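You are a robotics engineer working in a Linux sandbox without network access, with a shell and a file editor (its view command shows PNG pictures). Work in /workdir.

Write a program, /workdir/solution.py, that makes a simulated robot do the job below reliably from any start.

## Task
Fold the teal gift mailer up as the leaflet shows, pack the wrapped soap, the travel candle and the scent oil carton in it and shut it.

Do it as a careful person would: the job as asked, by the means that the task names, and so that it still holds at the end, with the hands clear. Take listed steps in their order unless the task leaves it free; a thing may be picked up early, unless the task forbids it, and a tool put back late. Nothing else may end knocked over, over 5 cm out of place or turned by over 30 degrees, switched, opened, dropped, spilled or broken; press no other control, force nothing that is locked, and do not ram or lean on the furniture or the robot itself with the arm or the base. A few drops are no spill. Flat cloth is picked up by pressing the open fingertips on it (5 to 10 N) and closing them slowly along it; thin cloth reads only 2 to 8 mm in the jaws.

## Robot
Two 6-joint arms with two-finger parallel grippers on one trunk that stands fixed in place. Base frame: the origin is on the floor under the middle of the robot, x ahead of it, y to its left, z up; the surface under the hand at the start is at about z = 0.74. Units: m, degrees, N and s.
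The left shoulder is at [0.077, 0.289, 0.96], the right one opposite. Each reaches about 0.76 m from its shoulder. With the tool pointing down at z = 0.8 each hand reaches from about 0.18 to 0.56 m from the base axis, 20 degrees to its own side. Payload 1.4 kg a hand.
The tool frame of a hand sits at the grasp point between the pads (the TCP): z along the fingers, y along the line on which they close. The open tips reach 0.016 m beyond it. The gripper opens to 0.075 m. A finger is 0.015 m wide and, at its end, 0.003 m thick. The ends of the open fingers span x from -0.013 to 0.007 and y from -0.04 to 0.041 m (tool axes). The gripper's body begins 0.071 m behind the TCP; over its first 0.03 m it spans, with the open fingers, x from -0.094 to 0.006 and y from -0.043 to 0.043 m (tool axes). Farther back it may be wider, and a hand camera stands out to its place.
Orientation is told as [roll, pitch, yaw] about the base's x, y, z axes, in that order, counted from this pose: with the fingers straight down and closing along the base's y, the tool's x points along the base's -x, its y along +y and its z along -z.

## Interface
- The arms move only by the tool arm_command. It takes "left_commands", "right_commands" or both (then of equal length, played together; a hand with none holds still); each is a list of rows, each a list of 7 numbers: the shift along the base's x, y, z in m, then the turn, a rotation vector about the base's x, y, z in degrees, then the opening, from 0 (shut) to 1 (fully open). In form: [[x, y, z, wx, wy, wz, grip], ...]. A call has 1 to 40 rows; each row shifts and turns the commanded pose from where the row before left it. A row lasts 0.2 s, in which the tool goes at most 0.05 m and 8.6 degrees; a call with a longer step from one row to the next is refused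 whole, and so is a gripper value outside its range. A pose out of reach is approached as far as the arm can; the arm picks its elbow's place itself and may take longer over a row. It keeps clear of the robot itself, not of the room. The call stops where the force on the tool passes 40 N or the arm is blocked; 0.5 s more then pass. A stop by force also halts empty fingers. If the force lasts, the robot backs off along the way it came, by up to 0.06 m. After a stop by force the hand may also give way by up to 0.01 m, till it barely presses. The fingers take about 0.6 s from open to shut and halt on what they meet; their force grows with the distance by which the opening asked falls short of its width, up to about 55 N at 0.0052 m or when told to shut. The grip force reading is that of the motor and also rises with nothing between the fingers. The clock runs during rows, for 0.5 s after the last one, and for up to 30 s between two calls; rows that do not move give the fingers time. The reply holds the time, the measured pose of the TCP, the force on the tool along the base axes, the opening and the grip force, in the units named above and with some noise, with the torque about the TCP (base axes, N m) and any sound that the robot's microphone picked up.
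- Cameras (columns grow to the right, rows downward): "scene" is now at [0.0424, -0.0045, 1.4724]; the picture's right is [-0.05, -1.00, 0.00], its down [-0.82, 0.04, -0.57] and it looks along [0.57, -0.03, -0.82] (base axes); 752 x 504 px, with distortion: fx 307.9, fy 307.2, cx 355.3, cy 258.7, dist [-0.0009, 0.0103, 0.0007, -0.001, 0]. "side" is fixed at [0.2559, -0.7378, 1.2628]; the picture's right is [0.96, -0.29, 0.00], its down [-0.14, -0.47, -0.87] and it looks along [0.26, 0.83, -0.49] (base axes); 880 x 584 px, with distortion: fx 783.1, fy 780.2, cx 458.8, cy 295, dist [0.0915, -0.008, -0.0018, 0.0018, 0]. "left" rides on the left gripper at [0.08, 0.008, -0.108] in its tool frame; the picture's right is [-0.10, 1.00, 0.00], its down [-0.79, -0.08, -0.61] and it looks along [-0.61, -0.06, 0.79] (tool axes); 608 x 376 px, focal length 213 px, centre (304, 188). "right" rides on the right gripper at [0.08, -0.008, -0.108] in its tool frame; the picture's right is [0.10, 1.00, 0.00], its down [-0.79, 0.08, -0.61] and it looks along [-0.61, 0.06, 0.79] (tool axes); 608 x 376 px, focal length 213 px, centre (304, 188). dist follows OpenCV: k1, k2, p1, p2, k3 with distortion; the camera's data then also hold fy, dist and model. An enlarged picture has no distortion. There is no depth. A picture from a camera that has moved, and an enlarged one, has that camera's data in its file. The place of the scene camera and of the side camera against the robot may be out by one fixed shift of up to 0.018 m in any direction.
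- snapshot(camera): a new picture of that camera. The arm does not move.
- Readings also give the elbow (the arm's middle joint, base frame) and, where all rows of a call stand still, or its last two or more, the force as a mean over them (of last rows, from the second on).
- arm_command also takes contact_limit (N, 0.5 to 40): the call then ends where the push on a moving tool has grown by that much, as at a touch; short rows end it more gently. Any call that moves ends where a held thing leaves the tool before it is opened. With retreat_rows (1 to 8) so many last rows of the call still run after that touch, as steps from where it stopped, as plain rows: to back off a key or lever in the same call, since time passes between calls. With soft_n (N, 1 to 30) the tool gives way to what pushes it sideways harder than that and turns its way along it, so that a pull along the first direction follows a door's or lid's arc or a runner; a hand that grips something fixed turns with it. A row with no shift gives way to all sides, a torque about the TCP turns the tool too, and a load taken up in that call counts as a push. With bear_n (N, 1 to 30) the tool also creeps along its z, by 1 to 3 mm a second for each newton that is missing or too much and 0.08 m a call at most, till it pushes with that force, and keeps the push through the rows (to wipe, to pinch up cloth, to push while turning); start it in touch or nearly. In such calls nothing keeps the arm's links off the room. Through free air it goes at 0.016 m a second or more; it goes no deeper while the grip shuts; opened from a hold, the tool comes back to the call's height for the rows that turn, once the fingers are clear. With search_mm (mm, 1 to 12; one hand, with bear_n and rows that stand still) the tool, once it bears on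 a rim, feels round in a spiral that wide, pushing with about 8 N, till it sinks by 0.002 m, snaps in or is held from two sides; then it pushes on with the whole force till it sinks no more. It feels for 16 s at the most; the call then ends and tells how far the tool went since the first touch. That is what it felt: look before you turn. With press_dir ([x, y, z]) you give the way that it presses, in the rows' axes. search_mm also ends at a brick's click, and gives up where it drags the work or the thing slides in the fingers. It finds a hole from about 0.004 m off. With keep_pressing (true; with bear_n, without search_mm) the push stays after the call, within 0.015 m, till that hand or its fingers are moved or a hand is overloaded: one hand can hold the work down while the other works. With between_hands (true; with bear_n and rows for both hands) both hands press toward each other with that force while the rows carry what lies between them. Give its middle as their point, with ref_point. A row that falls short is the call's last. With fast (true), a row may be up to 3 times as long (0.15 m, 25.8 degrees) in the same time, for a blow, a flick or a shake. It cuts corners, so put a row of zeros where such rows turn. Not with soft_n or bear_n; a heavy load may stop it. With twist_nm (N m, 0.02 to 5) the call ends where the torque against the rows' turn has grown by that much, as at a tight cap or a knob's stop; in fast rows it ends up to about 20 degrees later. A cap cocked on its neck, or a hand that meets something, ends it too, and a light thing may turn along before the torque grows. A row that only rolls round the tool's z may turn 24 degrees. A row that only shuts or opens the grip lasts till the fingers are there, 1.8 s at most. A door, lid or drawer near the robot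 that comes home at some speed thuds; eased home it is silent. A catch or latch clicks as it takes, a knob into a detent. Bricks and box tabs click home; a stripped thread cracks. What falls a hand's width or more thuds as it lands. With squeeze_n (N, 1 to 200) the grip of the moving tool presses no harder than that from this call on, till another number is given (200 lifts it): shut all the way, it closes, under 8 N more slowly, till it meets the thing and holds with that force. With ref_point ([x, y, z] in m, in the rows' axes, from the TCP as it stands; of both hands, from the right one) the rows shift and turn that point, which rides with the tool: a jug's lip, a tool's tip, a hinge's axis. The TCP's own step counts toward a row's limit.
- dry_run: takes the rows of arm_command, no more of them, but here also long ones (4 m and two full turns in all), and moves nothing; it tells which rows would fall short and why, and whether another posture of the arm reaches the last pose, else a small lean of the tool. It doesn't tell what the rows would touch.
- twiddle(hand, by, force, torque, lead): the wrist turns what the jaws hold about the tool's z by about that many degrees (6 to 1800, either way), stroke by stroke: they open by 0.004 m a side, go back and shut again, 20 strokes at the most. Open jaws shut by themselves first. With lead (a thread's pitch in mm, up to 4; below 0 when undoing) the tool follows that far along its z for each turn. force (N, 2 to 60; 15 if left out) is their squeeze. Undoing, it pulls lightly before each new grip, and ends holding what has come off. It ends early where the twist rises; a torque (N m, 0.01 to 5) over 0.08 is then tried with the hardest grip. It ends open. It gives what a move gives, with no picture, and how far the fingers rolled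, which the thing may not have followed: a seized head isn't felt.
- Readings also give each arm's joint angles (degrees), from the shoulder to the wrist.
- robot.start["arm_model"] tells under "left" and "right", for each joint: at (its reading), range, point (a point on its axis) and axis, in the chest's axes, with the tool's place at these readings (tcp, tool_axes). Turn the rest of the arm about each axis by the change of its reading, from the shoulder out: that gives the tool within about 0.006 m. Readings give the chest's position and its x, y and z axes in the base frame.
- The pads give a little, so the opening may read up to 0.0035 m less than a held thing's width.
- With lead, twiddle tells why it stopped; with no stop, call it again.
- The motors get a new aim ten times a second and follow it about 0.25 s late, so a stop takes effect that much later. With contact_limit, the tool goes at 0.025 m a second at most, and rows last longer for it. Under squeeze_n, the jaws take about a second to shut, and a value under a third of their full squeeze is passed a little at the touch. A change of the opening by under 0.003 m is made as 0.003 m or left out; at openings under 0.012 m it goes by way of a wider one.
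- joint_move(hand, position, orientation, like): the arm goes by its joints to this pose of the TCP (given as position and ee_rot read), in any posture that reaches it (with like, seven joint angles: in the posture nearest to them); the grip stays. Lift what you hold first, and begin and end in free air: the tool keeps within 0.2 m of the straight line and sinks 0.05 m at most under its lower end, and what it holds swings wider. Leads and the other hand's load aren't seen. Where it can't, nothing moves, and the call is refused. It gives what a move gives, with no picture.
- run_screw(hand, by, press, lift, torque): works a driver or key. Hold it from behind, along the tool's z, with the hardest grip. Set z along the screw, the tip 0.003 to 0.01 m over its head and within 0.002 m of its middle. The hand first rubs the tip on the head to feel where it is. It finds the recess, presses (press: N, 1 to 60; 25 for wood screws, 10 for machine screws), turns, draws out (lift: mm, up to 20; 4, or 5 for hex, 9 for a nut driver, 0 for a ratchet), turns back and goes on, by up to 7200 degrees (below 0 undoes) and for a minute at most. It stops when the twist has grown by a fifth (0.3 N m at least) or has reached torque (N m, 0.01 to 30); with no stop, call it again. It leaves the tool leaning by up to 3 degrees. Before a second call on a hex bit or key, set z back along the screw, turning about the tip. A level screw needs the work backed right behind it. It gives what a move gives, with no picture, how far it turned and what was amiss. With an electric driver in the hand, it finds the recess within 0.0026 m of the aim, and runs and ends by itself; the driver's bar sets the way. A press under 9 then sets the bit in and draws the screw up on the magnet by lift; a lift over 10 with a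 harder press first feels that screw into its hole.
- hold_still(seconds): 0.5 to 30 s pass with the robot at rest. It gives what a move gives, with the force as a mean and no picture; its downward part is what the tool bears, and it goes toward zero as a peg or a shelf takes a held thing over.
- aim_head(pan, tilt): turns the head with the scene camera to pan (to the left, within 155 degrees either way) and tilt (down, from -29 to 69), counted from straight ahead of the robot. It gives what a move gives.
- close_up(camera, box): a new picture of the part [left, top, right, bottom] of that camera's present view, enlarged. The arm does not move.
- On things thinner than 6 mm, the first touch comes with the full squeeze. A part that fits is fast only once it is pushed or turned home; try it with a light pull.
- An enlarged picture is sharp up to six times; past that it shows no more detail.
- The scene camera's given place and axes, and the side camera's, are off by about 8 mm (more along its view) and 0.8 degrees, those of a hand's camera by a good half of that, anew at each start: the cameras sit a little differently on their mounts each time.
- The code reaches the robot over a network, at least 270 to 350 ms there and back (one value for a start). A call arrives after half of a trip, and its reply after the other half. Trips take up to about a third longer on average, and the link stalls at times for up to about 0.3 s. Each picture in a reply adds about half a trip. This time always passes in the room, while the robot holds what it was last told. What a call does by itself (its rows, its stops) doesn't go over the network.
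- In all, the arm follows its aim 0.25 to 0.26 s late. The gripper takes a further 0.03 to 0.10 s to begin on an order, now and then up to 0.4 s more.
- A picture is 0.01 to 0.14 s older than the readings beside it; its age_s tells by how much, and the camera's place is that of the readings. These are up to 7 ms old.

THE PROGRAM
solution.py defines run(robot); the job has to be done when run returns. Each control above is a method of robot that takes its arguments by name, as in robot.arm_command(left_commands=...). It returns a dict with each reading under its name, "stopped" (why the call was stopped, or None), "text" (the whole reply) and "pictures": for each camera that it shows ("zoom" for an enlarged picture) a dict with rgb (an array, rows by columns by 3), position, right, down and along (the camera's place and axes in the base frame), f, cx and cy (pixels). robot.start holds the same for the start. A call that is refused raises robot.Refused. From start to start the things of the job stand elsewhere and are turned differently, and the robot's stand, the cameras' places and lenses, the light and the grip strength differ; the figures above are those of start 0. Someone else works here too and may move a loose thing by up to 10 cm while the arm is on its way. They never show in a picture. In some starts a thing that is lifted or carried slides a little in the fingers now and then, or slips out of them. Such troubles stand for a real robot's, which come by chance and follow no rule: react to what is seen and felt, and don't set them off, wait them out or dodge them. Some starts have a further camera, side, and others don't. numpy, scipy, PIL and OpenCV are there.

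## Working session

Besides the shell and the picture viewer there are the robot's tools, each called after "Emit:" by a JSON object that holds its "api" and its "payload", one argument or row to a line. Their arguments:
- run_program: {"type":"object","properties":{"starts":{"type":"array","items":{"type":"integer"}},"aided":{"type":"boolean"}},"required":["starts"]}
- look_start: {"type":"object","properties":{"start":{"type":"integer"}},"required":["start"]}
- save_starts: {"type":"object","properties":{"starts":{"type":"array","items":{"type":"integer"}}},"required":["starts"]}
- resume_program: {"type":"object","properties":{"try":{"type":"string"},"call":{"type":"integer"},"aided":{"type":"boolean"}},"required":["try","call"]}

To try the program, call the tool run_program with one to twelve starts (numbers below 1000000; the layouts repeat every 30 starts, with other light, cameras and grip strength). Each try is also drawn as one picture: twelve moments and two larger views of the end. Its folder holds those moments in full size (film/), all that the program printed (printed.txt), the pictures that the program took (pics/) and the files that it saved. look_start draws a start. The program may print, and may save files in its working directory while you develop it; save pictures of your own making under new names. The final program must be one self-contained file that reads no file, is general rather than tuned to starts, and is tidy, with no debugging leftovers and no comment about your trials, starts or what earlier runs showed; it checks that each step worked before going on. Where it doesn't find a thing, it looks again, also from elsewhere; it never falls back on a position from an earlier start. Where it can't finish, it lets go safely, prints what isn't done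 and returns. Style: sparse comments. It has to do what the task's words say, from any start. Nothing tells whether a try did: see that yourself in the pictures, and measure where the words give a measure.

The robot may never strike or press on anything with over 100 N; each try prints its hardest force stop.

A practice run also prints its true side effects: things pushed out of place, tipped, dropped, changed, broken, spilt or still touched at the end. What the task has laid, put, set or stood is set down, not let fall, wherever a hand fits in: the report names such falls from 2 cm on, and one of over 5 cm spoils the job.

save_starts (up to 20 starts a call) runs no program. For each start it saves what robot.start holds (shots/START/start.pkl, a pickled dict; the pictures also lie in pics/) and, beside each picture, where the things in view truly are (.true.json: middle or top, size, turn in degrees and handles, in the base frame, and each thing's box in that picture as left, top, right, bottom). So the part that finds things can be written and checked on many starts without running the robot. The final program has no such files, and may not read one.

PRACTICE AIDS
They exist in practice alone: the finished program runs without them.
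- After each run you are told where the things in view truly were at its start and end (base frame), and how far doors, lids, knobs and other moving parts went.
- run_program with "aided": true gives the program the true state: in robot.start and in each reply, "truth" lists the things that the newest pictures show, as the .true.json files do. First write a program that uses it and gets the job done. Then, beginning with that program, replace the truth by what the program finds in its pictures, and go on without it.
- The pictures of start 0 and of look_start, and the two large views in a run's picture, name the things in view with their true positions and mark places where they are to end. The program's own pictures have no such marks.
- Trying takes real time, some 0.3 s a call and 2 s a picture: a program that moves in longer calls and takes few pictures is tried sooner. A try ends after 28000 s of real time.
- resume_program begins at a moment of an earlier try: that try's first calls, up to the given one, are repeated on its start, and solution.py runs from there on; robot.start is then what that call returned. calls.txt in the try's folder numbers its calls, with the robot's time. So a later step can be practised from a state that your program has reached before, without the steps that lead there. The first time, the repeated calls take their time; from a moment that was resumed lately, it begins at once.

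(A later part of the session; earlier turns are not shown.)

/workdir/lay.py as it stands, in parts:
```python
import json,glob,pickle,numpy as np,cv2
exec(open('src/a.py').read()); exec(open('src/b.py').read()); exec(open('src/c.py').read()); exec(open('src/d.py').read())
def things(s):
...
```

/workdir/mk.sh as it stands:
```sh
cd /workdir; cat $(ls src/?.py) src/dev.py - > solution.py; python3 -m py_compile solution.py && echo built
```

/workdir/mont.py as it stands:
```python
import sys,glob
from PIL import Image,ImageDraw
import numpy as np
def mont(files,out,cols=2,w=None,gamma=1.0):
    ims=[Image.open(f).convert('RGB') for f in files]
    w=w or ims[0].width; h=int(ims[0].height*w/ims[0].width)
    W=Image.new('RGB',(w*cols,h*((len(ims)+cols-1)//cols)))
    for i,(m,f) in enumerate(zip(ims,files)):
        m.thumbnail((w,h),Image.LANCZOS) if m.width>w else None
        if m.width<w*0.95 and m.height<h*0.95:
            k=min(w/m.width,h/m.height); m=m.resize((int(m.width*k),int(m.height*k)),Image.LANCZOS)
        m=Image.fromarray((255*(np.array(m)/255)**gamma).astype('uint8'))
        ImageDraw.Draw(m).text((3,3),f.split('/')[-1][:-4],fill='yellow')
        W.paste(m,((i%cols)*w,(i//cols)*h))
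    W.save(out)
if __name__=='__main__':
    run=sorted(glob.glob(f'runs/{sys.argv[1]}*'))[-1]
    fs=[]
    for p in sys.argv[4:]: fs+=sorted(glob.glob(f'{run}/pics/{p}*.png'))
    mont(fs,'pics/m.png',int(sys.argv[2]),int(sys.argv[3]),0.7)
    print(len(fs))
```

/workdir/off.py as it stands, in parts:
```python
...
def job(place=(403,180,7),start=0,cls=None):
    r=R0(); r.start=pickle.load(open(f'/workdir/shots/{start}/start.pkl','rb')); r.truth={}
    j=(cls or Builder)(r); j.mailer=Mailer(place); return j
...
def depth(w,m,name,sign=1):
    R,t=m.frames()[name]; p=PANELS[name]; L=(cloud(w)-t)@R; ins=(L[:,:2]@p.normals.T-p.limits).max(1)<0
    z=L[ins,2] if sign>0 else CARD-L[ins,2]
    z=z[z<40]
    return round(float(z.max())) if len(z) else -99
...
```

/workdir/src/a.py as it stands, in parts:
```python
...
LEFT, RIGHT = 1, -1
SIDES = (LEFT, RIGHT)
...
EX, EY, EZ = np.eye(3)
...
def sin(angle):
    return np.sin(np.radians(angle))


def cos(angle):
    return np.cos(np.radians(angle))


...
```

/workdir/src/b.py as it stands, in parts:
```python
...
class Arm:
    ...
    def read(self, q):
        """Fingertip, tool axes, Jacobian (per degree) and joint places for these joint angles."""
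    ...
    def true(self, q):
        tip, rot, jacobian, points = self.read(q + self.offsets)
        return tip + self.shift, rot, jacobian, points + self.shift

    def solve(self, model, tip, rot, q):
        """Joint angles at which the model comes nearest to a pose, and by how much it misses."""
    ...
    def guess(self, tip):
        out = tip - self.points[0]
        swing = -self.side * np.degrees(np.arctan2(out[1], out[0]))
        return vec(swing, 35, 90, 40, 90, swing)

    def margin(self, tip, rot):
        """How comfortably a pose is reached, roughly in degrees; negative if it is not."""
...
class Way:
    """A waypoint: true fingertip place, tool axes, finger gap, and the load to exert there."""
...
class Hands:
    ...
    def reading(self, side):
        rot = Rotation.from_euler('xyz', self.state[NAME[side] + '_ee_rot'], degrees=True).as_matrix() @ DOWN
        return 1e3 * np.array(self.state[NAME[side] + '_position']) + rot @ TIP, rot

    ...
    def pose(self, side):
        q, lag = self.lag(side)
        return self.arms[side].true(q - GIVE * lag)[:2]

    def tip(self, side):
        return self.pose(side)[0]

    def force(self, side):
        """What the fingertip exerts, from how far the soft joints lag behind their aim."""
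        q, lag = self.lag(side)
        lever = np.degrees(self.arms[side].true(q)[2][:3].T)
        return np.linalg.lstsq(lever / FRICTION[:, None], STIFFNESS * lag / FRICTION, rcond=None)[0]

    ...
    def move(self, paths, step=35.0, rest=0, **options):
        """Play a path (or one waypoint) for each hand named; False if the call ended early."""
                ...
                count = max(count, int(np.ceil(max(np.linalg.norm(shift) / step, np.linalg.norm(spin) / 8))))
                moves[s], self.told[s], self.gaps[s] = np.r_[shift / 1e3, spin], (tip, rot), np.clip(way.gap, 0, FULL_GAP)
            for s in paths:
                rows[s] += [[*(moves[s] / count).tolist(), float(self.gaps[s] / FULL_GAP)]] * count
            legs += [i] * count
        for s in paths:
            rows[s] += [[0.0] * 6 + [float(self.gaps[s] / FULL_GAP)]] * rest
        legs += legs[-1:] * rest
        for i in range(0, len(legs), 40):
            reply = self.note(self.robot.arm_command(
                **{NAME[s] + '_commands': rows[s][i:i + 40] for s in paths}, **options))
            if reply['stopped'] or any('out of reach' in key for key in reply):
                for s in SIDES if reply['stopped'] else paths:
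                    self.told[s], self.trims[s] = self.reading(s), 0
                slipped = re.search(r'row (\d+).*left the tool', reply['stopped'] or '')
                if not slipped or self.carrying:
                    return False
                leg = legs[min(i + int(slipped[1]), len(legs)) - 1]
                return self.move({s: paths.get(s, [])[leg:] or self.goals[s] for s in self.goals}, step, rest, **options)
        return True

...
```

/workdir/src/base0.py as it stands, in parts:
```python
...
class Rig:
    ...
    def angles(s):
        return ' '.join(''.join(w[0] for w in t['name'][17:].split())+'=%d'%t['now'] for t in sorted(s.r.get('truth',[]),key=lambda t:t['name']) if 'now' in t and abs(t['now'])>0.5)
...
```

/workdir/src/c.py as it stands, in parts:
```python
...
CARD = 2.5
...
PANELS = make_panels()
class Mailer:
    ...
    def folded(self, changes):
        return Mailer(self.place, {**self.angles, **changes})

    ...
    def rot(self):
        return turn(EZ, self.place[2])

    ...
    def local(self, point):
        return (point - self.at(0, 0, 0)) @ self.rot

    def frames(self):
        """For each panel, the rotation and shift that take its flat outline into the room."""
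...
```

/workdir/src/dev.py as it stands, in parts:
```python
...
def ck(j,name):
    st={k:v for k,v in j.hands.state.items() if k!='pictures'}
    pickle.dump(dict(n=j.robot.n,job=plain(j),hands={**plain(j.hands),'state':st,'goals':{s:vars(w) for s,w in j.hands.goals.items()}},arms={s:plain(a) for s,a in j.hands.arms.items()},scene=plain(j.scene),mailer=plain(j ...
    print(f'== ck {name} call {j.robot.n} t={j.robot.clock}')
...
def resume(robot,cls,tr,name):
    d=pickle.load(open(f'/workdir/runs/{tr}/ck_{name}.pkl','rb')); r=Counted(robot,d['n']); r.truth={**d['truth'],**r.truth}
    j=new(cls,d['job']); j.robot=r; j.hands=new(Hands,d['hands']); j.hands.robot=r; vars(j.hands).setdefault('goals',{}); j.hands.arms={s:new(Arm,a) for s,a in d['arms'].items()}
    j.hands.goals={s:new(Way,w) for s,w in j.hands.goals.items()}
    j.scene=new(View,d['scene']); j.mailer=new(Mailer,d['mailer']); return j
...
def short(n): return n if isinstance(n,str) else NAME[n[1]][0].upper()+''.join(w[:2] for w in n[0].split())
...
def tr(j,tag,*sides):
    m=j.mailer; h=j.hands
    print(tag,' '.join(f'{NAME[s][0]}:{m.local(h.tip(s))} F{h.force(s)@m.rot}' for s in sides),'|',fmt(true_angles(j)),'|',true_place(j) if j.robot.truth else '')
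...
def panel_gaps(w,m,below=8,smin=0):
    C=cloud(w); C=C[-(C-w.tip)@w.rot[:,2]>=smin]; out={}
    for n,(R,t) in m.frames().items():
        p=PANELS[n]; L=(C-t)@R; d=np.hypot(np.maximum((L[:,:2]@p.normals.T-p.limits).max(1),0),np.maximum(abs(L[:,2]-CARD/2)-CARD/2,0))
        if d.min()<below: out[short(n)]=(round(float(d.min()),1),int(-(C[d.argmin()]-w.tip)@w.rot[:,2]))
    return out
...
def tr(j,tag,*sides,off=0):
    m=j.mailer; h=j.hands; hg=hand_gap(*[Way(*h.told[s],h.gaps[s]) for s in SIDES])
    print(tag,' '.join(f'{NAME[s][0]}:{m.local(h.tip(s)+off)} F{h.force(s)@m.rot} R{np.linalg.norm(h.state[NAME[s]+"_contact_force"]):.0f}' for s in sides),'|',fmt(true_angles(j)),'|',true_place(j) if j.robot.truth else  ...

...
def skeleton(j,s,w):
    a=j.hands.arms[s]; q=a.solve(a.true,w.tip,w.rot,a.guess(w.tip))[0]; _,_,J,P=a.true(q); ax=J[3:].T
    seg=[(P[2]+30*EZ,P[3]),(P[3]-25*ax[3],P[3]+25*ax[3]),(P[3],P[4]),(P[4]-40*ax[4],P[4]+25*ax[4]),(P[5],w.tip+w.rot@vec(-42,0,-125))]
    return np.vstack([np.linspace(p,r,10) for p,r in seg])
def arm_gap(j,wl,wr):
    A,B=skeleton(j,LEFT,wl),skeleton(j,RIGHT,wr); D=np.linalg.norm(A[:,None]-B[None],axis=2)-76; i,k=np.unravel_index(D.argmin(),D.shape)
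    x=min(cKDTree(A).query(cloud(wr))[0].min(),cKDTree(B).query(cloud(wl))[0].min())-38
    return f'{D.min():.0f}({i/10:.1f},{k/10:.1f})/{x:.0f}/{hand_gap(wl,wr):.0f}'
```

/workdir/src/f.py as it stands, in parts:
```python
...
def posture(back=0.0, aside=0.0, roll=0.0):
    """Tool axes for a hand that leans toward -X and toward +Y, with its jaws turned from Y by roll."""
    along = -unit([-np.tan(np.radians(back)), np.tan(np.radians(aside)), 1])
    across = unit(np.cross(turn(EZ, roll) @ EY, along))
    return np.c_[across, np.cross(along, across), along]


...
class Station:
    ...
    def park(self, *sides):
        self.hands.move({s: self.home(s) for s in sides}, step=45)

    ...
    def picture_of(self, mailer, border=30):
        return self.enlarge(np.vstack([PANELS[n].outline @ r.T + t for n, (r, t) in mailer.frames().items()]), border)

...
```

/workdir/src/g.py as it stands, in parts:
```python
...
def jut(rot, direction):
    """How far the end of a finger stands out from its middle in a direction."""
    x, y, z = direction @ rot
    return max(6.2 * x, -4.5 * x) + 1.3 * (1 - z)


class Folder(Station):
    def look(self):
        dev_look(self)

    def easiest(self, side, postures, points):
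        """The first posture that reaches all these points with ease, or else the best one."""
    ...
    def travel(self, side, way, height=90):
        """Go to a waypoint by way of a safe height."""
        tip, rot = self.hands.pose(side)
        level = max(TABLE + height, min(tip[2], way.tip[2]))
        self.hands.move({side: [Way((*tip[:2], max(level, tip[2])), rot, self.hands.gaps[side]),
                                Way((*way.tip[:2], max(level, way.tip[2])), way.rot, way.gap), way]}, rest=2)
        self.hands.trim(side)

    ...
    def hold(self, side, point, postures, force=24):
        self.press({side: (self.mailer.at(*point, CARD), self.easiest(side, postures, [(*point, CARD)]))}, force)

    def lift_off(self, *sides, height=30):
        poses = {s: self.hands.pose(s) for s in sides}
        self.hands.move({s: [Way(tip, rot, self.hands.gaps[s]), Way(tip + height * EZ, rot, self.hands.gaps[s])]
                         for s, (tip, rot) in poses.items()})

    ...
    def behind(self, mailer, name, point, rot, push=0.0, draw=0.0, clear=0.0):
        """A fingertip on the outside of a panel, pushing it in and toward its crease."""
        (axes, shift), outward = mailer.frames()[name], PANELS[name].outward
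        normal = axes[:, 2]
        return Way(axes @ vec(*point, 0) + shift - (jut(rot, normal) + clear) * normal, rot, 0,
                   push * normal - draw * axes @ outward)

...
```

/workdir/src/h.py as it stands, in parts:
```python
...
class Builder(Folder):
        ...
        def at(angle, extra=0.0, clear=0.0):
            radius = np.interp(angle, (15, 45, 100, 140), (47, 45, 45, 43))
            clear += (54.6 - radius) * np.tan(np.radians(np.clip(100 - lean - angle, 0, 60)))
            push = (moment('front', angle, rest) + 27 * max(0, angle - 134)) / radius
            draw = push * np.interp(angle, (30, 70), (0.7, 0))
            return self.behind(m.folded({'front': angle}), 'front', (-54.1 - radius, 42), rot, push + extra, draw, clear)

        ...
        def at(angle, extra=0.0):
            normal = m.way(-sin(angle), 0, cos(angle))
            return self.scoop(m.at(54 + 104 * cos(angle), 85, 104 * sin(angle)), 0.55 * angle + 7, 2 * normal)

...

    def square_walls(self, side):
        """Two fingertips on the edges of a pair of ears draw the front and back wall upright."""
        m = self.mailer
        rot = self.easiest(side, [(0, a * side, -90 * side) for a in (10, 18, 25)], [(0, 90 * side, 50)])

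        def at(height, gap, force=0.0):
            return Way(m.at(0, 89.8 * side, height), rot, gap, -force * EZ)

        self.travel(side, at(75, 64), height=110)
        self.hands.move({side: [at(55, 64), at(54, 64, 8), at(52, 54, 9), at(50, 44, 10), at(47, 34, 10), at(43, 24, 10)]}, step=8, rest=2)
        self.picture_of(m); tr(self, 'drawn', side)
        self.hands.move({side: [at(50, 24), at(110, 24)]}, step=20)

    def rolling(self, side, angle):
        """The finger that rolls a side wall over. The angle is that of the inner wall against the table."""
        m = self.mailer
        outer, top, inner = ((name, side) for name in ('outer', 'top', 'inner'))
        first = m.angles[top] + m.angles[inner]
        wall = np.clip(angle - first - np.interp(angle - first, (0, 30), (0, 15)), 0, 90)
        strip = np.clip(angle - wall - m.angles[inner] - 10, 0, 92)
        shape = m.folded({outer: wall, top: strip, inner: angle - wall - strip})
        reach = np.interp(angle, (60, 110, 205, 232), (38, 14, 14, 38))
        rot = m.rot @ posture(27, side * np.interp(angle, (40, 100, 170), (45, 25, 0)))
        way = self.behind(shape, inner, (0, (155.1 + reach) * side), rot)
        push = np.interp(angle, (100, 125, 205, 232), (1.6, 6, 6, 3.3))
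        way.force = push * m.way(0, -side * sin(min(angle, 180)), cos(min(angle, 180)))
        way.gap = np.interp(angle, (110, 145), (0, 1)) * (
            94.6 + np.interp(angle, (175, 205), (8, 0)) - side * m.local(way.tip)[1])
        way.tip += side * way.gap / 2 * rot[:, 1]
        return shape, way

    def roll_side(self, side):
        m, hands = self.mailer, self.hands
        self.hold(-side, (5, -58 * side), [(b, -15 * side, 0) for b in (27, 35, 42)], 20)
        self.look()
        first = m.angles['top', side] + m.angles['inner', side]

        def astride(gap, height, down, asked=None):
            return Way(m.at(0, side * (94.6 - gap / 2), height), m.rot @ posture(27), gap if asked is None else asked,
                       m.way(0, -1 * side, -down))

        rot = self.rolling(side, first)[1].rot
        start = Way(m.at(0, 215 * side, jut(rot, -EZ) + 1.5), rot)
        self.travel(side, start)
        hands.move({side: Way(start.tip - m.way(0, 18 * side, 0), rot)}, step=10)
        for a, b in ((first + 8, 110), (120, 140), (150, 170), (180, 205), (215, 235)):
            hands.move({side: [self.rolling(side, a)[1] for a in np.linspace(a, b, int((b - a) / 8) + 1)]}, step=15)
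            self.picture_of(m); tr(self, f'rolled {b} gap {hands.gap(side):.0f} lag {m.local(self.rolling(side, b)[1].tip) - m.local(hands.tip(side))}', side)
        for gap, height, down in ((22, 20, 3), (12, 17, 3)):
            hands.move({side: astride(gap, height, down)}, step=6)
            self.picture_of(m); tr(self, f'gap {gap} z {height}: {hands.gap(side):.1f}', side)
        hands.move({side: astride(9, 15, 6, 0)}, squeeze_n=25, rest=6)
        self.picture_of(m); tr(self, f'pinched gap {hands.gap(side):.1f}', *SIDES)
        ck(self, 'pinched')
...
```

View /workdir/pics/m.png

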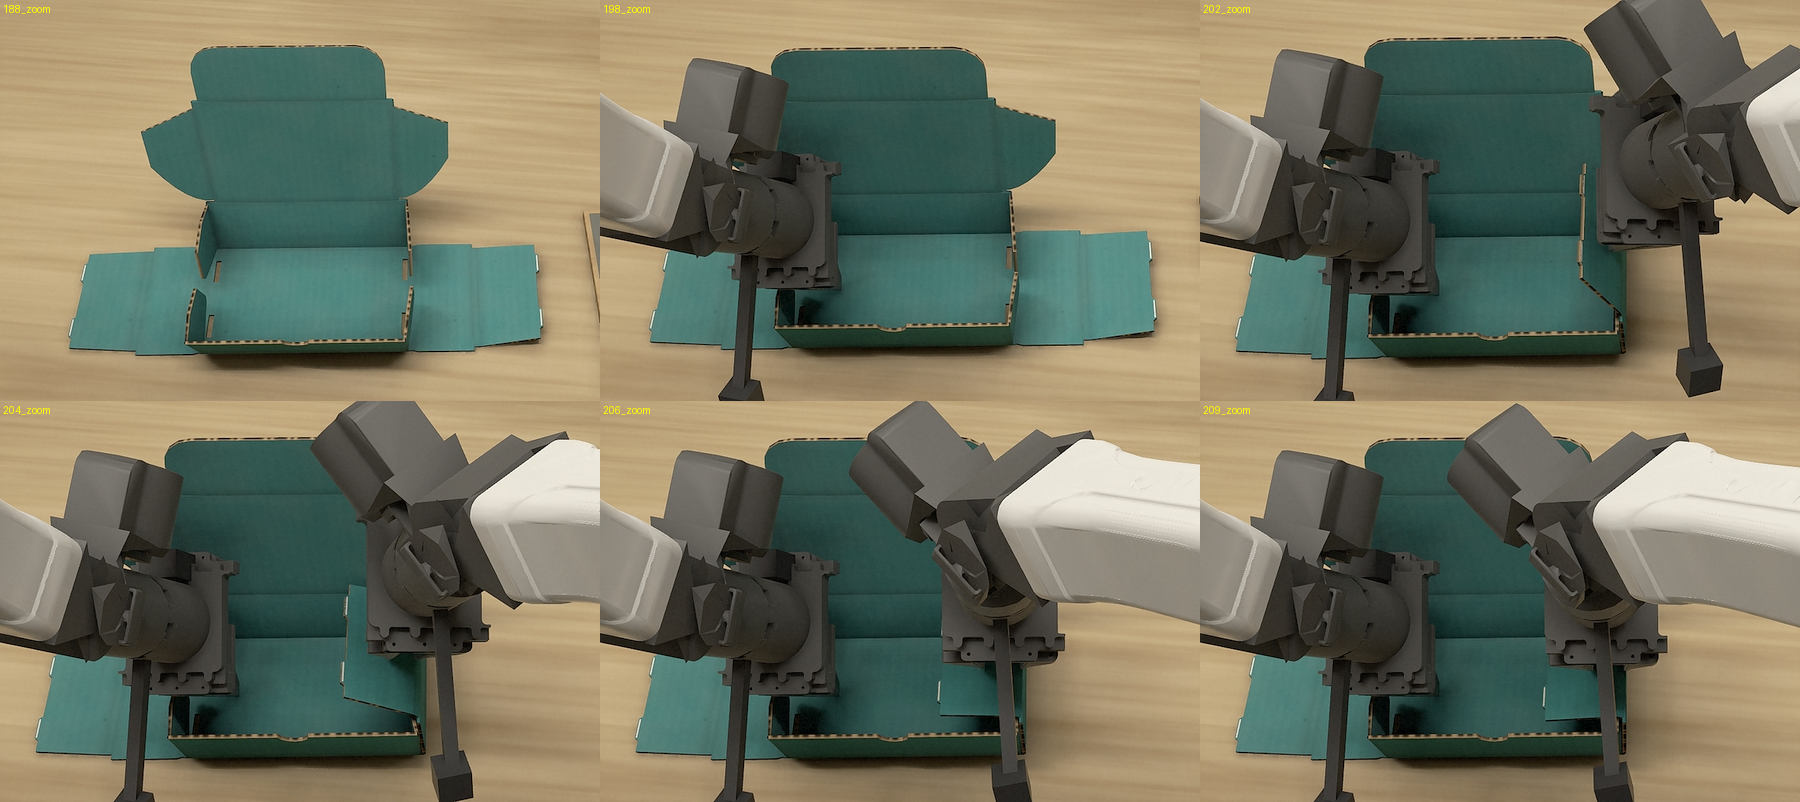

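```bash
cd /workdir
python3 - <<'E'
from mont import mont
mont(['start0/pics/000_side.png','runs/037_start0/film/10_430s.png'],'pics/m.png',2,900,0.7)
E
python3 - <<'E'
from off import *
j=resume(type('R',(),dict(start={},Refused=None))(),Builder,'039_start0','squared'); m=j.mailer; a=j.hands.arms[LEFT]
for w in (Way(m.at(0,90,47),m.rot@posture(0,10,-90)),Way(m.at(0,90,110),m.rot@posture(0,10,-90)),Way(m.at(2,92,49),m.rot@posture(0,20,-90)),Way(m.at(2,105,46),m.rot@posture(0,20,-90))):
    q=a.solve(a.true,w.tip,w.rot,a.guess(w.tip))[0]; print(q,a.true(q)[3][2:].round().tolist())
print(a.range)
E
```

```text
[ 10.   21.5 120.3  31.4  80.1 -72.5] [[198.0, 298.0, 1201.0], [396.0, 266.0, 1048.0], [438.0, 259.0, 976.0], [400.0, 259.0, 939.0]]
[ 10.   14.3 113.4  45.4  80.1 -72.5] [[168.0, 303.0, 1212.0], [396.0, 266.0, 1111.0], [438.0, 259.0, 1039.0], [400.0, 259.0, 1002.0]]
[  3.9  20.2 122.   30.3  70.1 -78.3] [[194.0, 311.0, 1204.0], [393.0, 300.0, 1048.0], [437.0, 298.0, 977.0], [399.0, 288.0, 941.0]]
[  1.5  20.5 122.4  30.4  69.9 -80.8] [[196.0, 315.0, 1203.0], [392.0, 313.0, 1045.0], [435.0, 313.0, 973.0], [397.0, 301.0, 938.0]]
[[-148.  173.]
 [ -88.  118.]
 [   2.  175.]
 [ -88.   88.]
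 [   2.  178.]
 [-118.  118.]]
```

View /workdir/pics/m.png

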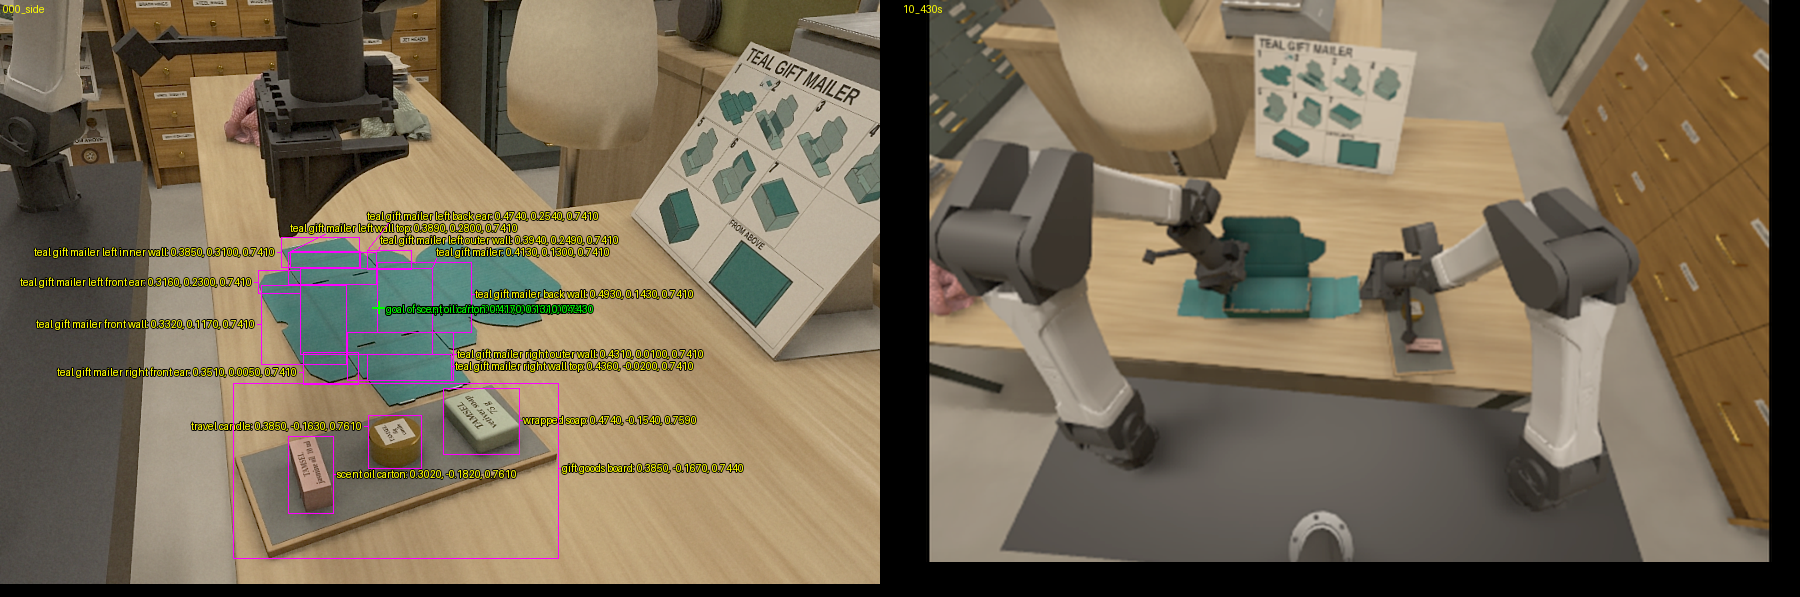

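```bash
cd /workdir
cat >> src/dev.py <<'E'
def wrist_gaps(j,s,w,m,below=20):
    C=skeleton(j,s,w)[10:40]; out={}
    for n,(R,t) in m.frames().items():
        p=PANELS[n]; L=(C-t)@R; d=np.hypot(np.maximum((L[:,:2]@p.normals.T-p.limits).max(1),0),abs(L[:,2]))-38
        if d.min()<below: out['w'+short(n)]=round(float(d.min()))
    return out
E
python3 - <<'E'
h=open('src/h.py').read()
h=h[:h.index('    def rolling(self')]+'''    def rolling(self, side, angle):
        """The finger that rolls a side wall over. The angle is that of the inner wall against the table."""
        m = self.mailer
        outer, top, inner = ((name, side) for name in ('outer', 'top', 'inner'))
        first = m.angles[top] + m.angles[inner]
        wall = np.clip(angle - first - np.interp(angle - first, (0, 30), (0, 15)), 0, 90)
        strip = np.clip(angle - wall - m.angles[inner] - 10, 0, 80)
        shape = m.folded({outer: wall, top: strip, inner: angle - wall - strip})
        reach = np.interp(angle, (first, 55), (38, 17))
        rot = m.rot @ posture(27, side * np.interp(angle, (55, 110, 170), (45, 25, 0)))
        way = self.behind(shape, inner, (0, (155.1 + reach) * side), rot)
        push = np.interp(angle, (115, 130), (1.4, 4.6))
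        way.force = push * m.way(0, -side * sin(min(angle, 180)), cos(min(angle, 180)))
        way.gap = np.interp(angle, (115, 150), (0, 1)) * (110 - side * m.local(way.tip)[1])
        way.tip += side * way.gap / 2 * rot[:, 1]
        return shape, way

    def roll_side(self, side):
        m, hands = self.mailer, self.hands
        self.hold(-side, (5, -58 * side), [(b, -15 * side, 0) for b in (27, 35, 42)], 20)
        self.look()
        first = m.angles['top', side] + m.angles['inner', side]

        def astride(gap, height, down, clear=0.0, asked=None):
            return Way(m.at(0, side * (94.6 + clear - gap / 2), height), m.rot @ posture(27),
                       gap if asked is None else asked, -down * EZ)

        rot = self.rolling(side, first)[1].rot
        start = Way(m.at(0, 215 * side, jut(rot, -EZ) + 1.5), rot)
        self.travel(side, start)
        hands.move({side: Way(start.tip - m.way(0, 18 * side, 0), rot)}, step=10)
        for a, b in ((first + 8, 55), (65, 110), (120, 140), (150, 170), (180, 195)):
            hands.move({side: [self.rolling(side, a)[1] for a in np.linspace(a, b, int((b - a) / 8) + 1)]}, step=15)
            self.picture_of(m); tr(self, f'rolled {b} gap {hands.gap(side):.0f} lag {m.local(self.rolling(side, b)[1].tip) - m.local(hands.tip(side))}', side)
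        for gap, height, down, clear in ((34, 46, 6, 8), (27, 36, 5, 0), (24, 27, 4, 0), (14, 18, 3, 0)):
            hands.move({side: astride(gap, height, down, clear)}, step=6)
            self.picture_of(m); tr(self, f'gap {gap} z {height}: {hands.gap(side):.1f}', side)
        hands.move({side: astride(9, 15, 6, 0, 0)}, squeeze_n=25, rest=6)
        self.picture_of(m); tr(self, f'pinched gap {hands.gap(side):.1f}', *SIDES)
        ck(self, 'pinched')
        hands.move({side: [astride(*step, 0) for step in ((19, 18), (28, 24), (40, 36), (56, 60), (70, 135))]},
                   step=10, squeeze_n=200)
        self.lift_off(-side, height=70)
'''
open('src/h.py','w').write(h)
E
python3 - <<'E'
from off import *
j=job((410,182,6)); j.mailer=j.mailer.folded({'front':82,'back':82,('inner',RIGHT):10,**{(k,s):88 for k in('front ear','back ear') for s in SIDES}}); m=j.mailer
wl=Way(m.at(5,58,5),m.rot@posture(27,15,0))
for a in (18,30,40,55,85,110,125,140,160,180,195):
    sh,w=j.rolling(RIGHT,a); print(a,m.local(w.tip),round(w.gap),w.force@m.rot,round(j.hands.arms[RIGHT].margin(w.tip,w.rot)),panel_gaps(w,sh,4),depth(w,sh,('inner',RIGHT)),wrist_gaps(j,RIGHT,w,sh),arm_gap(j,wl,w))
for asd in (10,20,30): print(asd,wrist_gaps(j,LEFT,Way(m.at(0,90,47),m.rot@posture(0,asd,-90)),m,50))
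E
sh mk.sh <<'E'
def run(robot):
    j=resume(robot,Builder,'039_start0','squared'); h=j.hands; m=j.mailer
    j.roll_side(RIGHT); j.park(*SIDES); j.look(); ck(j,'sideR')
E
```

```text
18 [  -0.  -189.1   11.3] 0 [0.  0.4 1.3] 54 {'Rin': (0.0, 3)} 20 {} 284(4.9,4.9)/261/236
30 [   0.  -181.3   22.3] 0 [-0.   0.7  1.2] 53 {'Rin': (0.0, 3)} 16 {} 276(4.9,4.9)/250/226
40 [  -0.  -173.9   30. ] 0 [-0.   0.9  1.1] 53 {'Rin': (0.0, 3)} 14 {} 268(4.9,4.9)/240/217
55 [   0.  -159.1   44.6] 0 [-0.   1.1  0.8] 52 {'Rin': (0.0, 2)} 8 {} 254(4.9,4.9)/221/199
85 [   0.  -127.3   71.8] 0 [-0.   1.4  0.1] 46 {'Rin': (0.0, 0)} 1 {} 208(4.9,4.9)/183/162
110 [ -0.  -94.8  79.7] 0 [ 0.   1.3 -0.5] 41 {'Rin': (0.0, 0)} 2 {} 154(3.9,3.0)/139/129
125 [  0.5 -87.9  77.6] 7 [-0.   2.9 -2. ] 39 {'Rin': (0.0, 0)} 2 {} 128(3.9,3.0)/123/118
140 [  1. -90.  74.] 22 [-0.   3.  -3.5] 38 {'Rin': (0.0, 0)} 2 {} 109(3.9,3.0)/115/110
160 [  0.5 -91.7  69.2] 37 [ 0.   1.6 -4.3] 36 {'Rin': (0.0, 0)} 2 {} 83(3.9,3.0)/103/96
180 [ -0.  -89.9  62.7] 40 [ 0.   0.  -4.6] 36 {'Rin': (1.5, 3)} 1 {} 64(3.9,3.0)/88/86
195 [ -0.  -89.5  57. ] 41 [ 0.   0.  -4.6] 36 {'Rin': (1.5, 3)} 1 {} 62(3.9,3.0)/86/84
10 {'wlid': 41, 'wtuck': 0, 'wLwi': 38}
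20 {'wlid': 40, 'wtuck': 14, 'wLwi': 49}
30 {'wlid': 31, 'wtuck': 39}
built
```

Emit:
{"api": "resume_program", "payload": {
  "try": "039_start0",
  "call": 152,
  "aided": true
}}

```text
start 0: the program ran to its end; ended at 437 s after 30 calls; force stops 0; side effects: none; picture: runs/040_start0/film.png
truly, at the start (base frame, m): teal gift mailer middle [0.413, 0.13, 0.741], turned -81.0 degrees; wrapped soap middle [0.474, -0.154, 0.759], turned 101.0 degrees; teal gift mailer inside top [0.417, 0.131, 0.743], turned -81.0 degrees; travel candle middle [0.385, -0.163, 0.761], turned 98.0 degrees; scent oil carton middle [0.302, -0.182, 0.761], turned 93.0 degrees; teal gift mailer front wall middle [0.332, 0.117, 0.741], turned to 0.0 degrees (shut 90.0, open 0.0); teal gift mailer left front ear middle [0.316, 0.23, 0.741], turned to -0.0 degrees (shut 90.0, open 0.0); teal gift mailer right front ear middle [0.351, 0.005, 0.741], turned to -0.0 degrees (shut 90.0, open 0.0); teal gift mailer left outer wall middle [0.394, 0.249, 0.741], turned to -0.0 degrees (shut 90.0, open 0.0); teal gift mailer right outer wall middle [0.431, 0.01, 0.741], turned to -0.0 degrees (shut 90.0, open 0.0); teal gift mailer left wall top middle [0.389, 0.28, 0.741], turned to 0.0 degrees (shut 90.0, open 0.0); gift goods board middle [0.385, -0.167, 0.744], turned 98.0 degrees; teal gift mailer back wall middle [0.493, 0.143, 0.741], turned to -0.0 degrees (shut 90.0, open 0.0); teal gift mailer right wall top middle [0.436, -0.02, 0.741], turned to 0.0 degrees (shut 90.0, open 0.0); teal gift mailer left inner wall middle [0.385, 0.31, 0.741], turned to 0.0 degrees (shut 90.0, open 0.0); teal gift mailer left back ear middle [0.474, 0.254, 0.741], turned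 to 0.0 degrees (shut 90.0, open 0.0)
truly, at the end (base frame, m): teal gift mailer middle [0.398, 0.169, 0.741], turned -83.0 degrees; wrapped soap middle [0.474, -0.154, 0.759], turned 101.0 degrees; teal gift mailer inside top [0.402, 0.17, 0.743], turned -83.0 degrees; travel candle middle [0.385, -0.163, 0.761], turned 98.0 degrees; scent oil carton middle [0.302, -0.182, 0.761], turned 93.0 degrees; teal gift mailer left inner wall middle [0.376, 0.35, 0.742], turned to 0.3 degrees (shut 90.0, open 0.0); teal gift mailer left wall top middle [0.38, 0.32, 0.742], turned to 0.4 degrees (shut 90.0, open 0.0); teal gift mailer left front ear middle [0.352, 0.256, 0.771], turned to 86.6 degrees (shut 90.0, open 0.0); teal gift mailer left lid wing middle [0.45, 0.278, 0.849], turned to 12.2 degrees (shut 90.0, open 0.0); teal gift mailer left outer wall middle [0.383, 0.289, 0.742], turned to 0.1 degrees (shut 90.0, open 0.0); teal gift mailer left back ear middle [0.421, 0.266, 0.771], turned to 82.3 degrees (shut 90.0, open 0.0); teal gift mailer front wall middle [0.34, 0.162, 0.768], turned to 80.9 degrees (shut 90.0, open 0.0); teal gift mailer tuck flap middle [0.476, 0.179, 0.924], turned to 0.0 degrees (shut 90.0, open 0.0); teal gift mailer lid middle [0.466, 0.177, 0.848], turned to 0.1 degrees (shut 90.0, open 0.0); gift goods board middle [0.385, -0.167, 0.744], turned 98.0 degrees; teal gift mailer back wall middle [0.455, 0.176, 0.769], turned to 82.2 degrees (shut 90.0, open 0.0)
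truly, parts that move: teal gift mailer front wall turns from 90 (shut) to 0 (open) degrees: 0 at the start, 0 to 84 on the way, 80.9 at the end; teal gift mailer left front ear turns from 90 (shut) to 0 (open) degrees: -0 at the start, -0 to 90.1 on the way, 86.6 at the end; teal gift mailer right front ear turns from 90 (shut) to 0 (open) degrees: -0 at the start, -0 to 96.1 on the way, 89.5 at the end; teal gift mailer left outer wall turns from 90 (shut) to 0 (open) degrees: -0 at the start, -0 to 0.1 on the way, 0.1 at the end; teal gift mailer right outer wall turns from 90 (shut) to 0 (open) degrees: -0 at the start, -0.1 to 91.3 on the way, 90 at the end; teal gift mailer left wall top turns from 90 (shut) to 0 (open) degrees: 0 at the start, 0 to 0.4 on the way, 0.4 at the end; teal gift mailer back wall turns from 90 (shut) to 0 (open) degrees: -0 at the start, -0 to 82.8 on the way, 82.2 at the end; teal gift mailer right wall top turns from 90 (shut) to 0 (open) degrees: 0 at the start, 0 to 76.9 on the way, 33.8 at the end
   posture 1 (27, 15, 0) 28.4
look 155 [407.7 185.6   6.6] 0.4 155 | front=81 back=83 Lfrea=87 Lbaea=82 Lwi=12 Rfrea=84 Rbaea=86 Rin=9 | [ 9.7 20.6  0.6]
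rolled 55 gap 0 lag [-3.8  3.9  0.8] r:[   3.8 -162.9   44. ] F[-0.9  1.5  1.5] R2 | front=81 back=82 Lfrea=87 Lbaea=82 Lwi=12 Rfrea=84 Rbaea=86 Rou=17 Rto=14 Rin=34 | [399. 168.   7.] 
rolled 110 gap 0 lag [ 0.9 -0.4 -3.7] r:[ -0.9 -94.2  83.4] F[ 0.5  1.7 -1.9] R5 | front=80 back=82 Lfrea=87 Lbaea=82 Lwi=12 Rfrea=87 Rbaea=88 Rou=82 Rto=7 Rin=22 | [399. 168.   7.] 
rolled 140 gap 22 lag [ 2.8 -8.6 -4. ] r:[ -1.8 -81.3  77.9] F[ 0.7  1.8 -4.1] R7 | front=80 back=82 Lfrea=87 Lbaea=82 Lwi=12 Rfrea=96 Rbaea=98 Rou=91 Rto=18 Rin=38 | [399. 168.   7.] 
rolled 170 gap 40 lag [ 1.8 -8.8  0.4] r:[ -1.8 -81.8  66.2] F[-0.1 -0.8 -3.6] R4 | front=80 back=82 Lfrea=87 Lbaea=82 Lwi=12 Rfrea=91 Rbaea=90 Rou=90 Rto=50 Rin=41 | [399. 168.   7.] 
rolled 195 gap 40 lag [ 2.4 -6.2  1.7] r:[ -2.4 -83.3  55.2] F[-0.  -1.1 -3.7] R5 | front=81 back=82 Lfrea=87 Lbaea=82 Lwi=12 Rfrea=89 Rbaea=89 Rou=88 Rto=72 Rin=44 | [399. 168.   7.] 
gap 34 z 46: 33.5 r:[ -6.  -80.1  36.7] F[-0.4 -1.7 -3. ] R3 | front=81 back=82 Lfrea=87 Lbaea=82 Lwi=12 Rfrea=89 Rbaea=89 Rou=88 Rto=77 Rin=66 | [399. 168.   7.] 
gap 27 z 36: 26.8 r:[ -7.7 -80.   26.6] F[ 0.3 -1.  -2.6] R4 | front=81 back=82 Lfrea=87 Lbaea=82 Lwi=12 Rfrea=89 Rbaea=89 Rou=88 Rto=76 Rin=80 | [399. 168.   7.] 
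gap 24 z 27: 23.9 r:[ -7.1 -81.9  22. ] F[ 0.5 -0.8 -2.9] R2 | front=82 back=82 Lfrea=87 Lbaea=82 Lwi=12 Rfrea=89 Rbaea=89 Rou=89 Rto=76 Rin=86 | [399. 168.   7.] 
  ! 174 arm_command stopped in row 1 (right hand): the held thing left the tool; the commanded pose is now the measured one []
gap 14 z 18: 12.7 r:[ -5.8 -85.8  18.4] F[ 1.1 -0.2 -3.7] R4 | front=82 back=82 Lfrea=87 Lbaea=82 Lwi=12 Rfrea=90 Rbaea=89 Rou=90 Rto=70 Rin=106 | [398. 169.   7.] 
pinched gap 8.6 l:[ 4.2 60.1  0.2] F[ -1.8   1.  -15.4] R25 r:[ -5.6 -86.7  18.3] F[ 1.5 -0.  -7.8] R8 | front=82 back=82 Lfrea=87 Lbaea=82 Lwi=12 Rfrea=90 Rbaea=90 Rou=90 Rto=69 Rin=111 | [398. 169.   7.] 
== ck pinched call 178 t=425.7
look 182 [408.1 189.9   7.8] 0.4 142 | front=81 back=82 Lfrea=87 Lbaea=82 Lwi=12 Rfrea=90 Rbaea=90 Rou=90 Rto=34 Rin=64 | [10.1 20.9  0.8]
== ck sideR call 182 t=436.3
```

```bash
cd /workdir && python3 - <<'E'
import glob
from mont import mont
f=sorted(glob.glob('runs/040_start0/pics/*.png'))
mont(f[-2:],'pics/m.png',2,900,0.7)
E
tail -12 runs/040_start0/calls.txt
```

```text
171 413.9 s close_up
172 415.7 s arm_command
173 416.1 s close_up
174 418.2 s arm_command
175 422.9 s arm_command
176 423.3 s close_up
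177 425.7 s arm_command
178 426.1 s close_up
179 431.0 s arm_command
180 432.9 s arm_command
181 436.3 s arm_command
182 436.7 s close_up
```

View /workdir/pics/m.png

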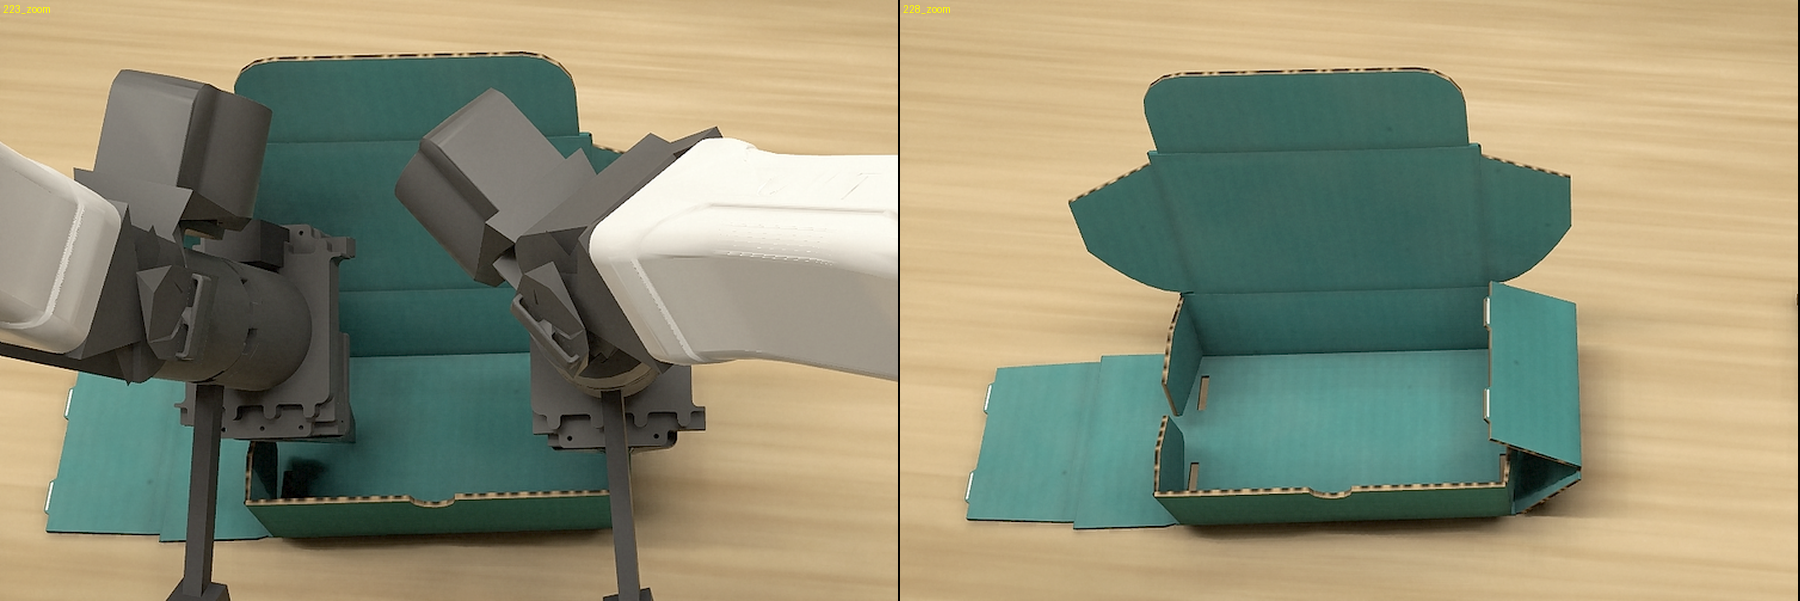

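```bash
cd /workdir
python3 - <<'E'
b=open('src/b.py').read()
b=b.replace('''        for i in range(0, len(legs), 40):
''','''        idle = {s: self.reading(s) for s in SIDES if s not in paths}
        for i in range(0, len(legs), 40):
''').replace("self.told[s], self.trims[s] = self.reading(s), 0\n                slipped","self.told[s], self.trims[s] = idle.get(s) or self.reading(s), 0\n                slipped")
open('src/b.py','w').write(b)
h=open('src/h.py').read()
h=h.replace(h[h.index('    def square_walls'):h.index('    def rolling(')],'''    def hold_by_ears(self, side):
        """Pinch a pair of ears and stroke them down: that draws the front and back wall upright and holds all."""
        m, hands = self.mailer, self.hands
        rot = self.easiest(side, [(b, 0, 0) for b in (30, 36)], [(6, 90 * side, 5)])

        def at(height, gap, force=0.0, moment=0.0):
            return Way(m.at(6, 90 * side, CARD + jut(rot, -EZ) + height), rot, gap, -force * EZ, m.way(moment * side, 0, 0))

        self.travel(side, Way(at(0, 0).tip - 75 * rot[:, 2], rot, 26))
        for _ in range(2):
            hands.move({side: at(12, 16)}, step=15, squeeze_n=200)
            hands.move({side: at(12, 0)}, squeeze_n=5, rest=5)
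            self.picture_of(m); tr(self, f'nipped {hands.gap(side):.1f}', side)
            hands.move({side: at(0, 0, 18)}, step=6, rest=1)
            self.picture_of(m); tr(self, f'stroked {hands.gap(side):.1f}', side)
            if not _:
                hands.move({side: at(0, 16, 2)}, squeeze_n=200, rest=2)
        hands.move({side: at(0, 0, 18, 300)}, squeeze_n=30, rest=2)

''')
h=h.replace('''        self.hold(-side, (5, -58 * side), [(b, -15 * side, 0) for b in (27, 35, 42)], 20)
        self.look()
        first''','''        first''').replace("((34, 46, 6, 8), (27, 36, 5, 0), (24, 27, 4, 0), (14, 18, 3, 0))","((34, 44, 4, 8), (27, 32, 3.5, 0), (22, 23, 3.5, 0), (14, 16, 3, 0))")
h=h.replace("        self.lift_off(-side, height=70)\n","""        tip, rot = hands.pose(-side)
        hands.move({-side: [Way(tip, rot, 30)] * 3 + [Way(tip - 90 * rot[:, 2], rot, 30)]}, squeeze_n=200)
""")
open('src/h.py','w').write(h)
E
sh mk.sh <<'E'
def run(robot):
    j=resume(robot,Builder,'039_start0','priedR'); h=j.hands; m=j.mailer
    j.hold_by_ears(LEFT); j.look(); ck(j,'held')
    j.roll_side(RIGHT); j.park(*SIDES); j.look(); ck(j,'sideR')
E
```

```text
built
```

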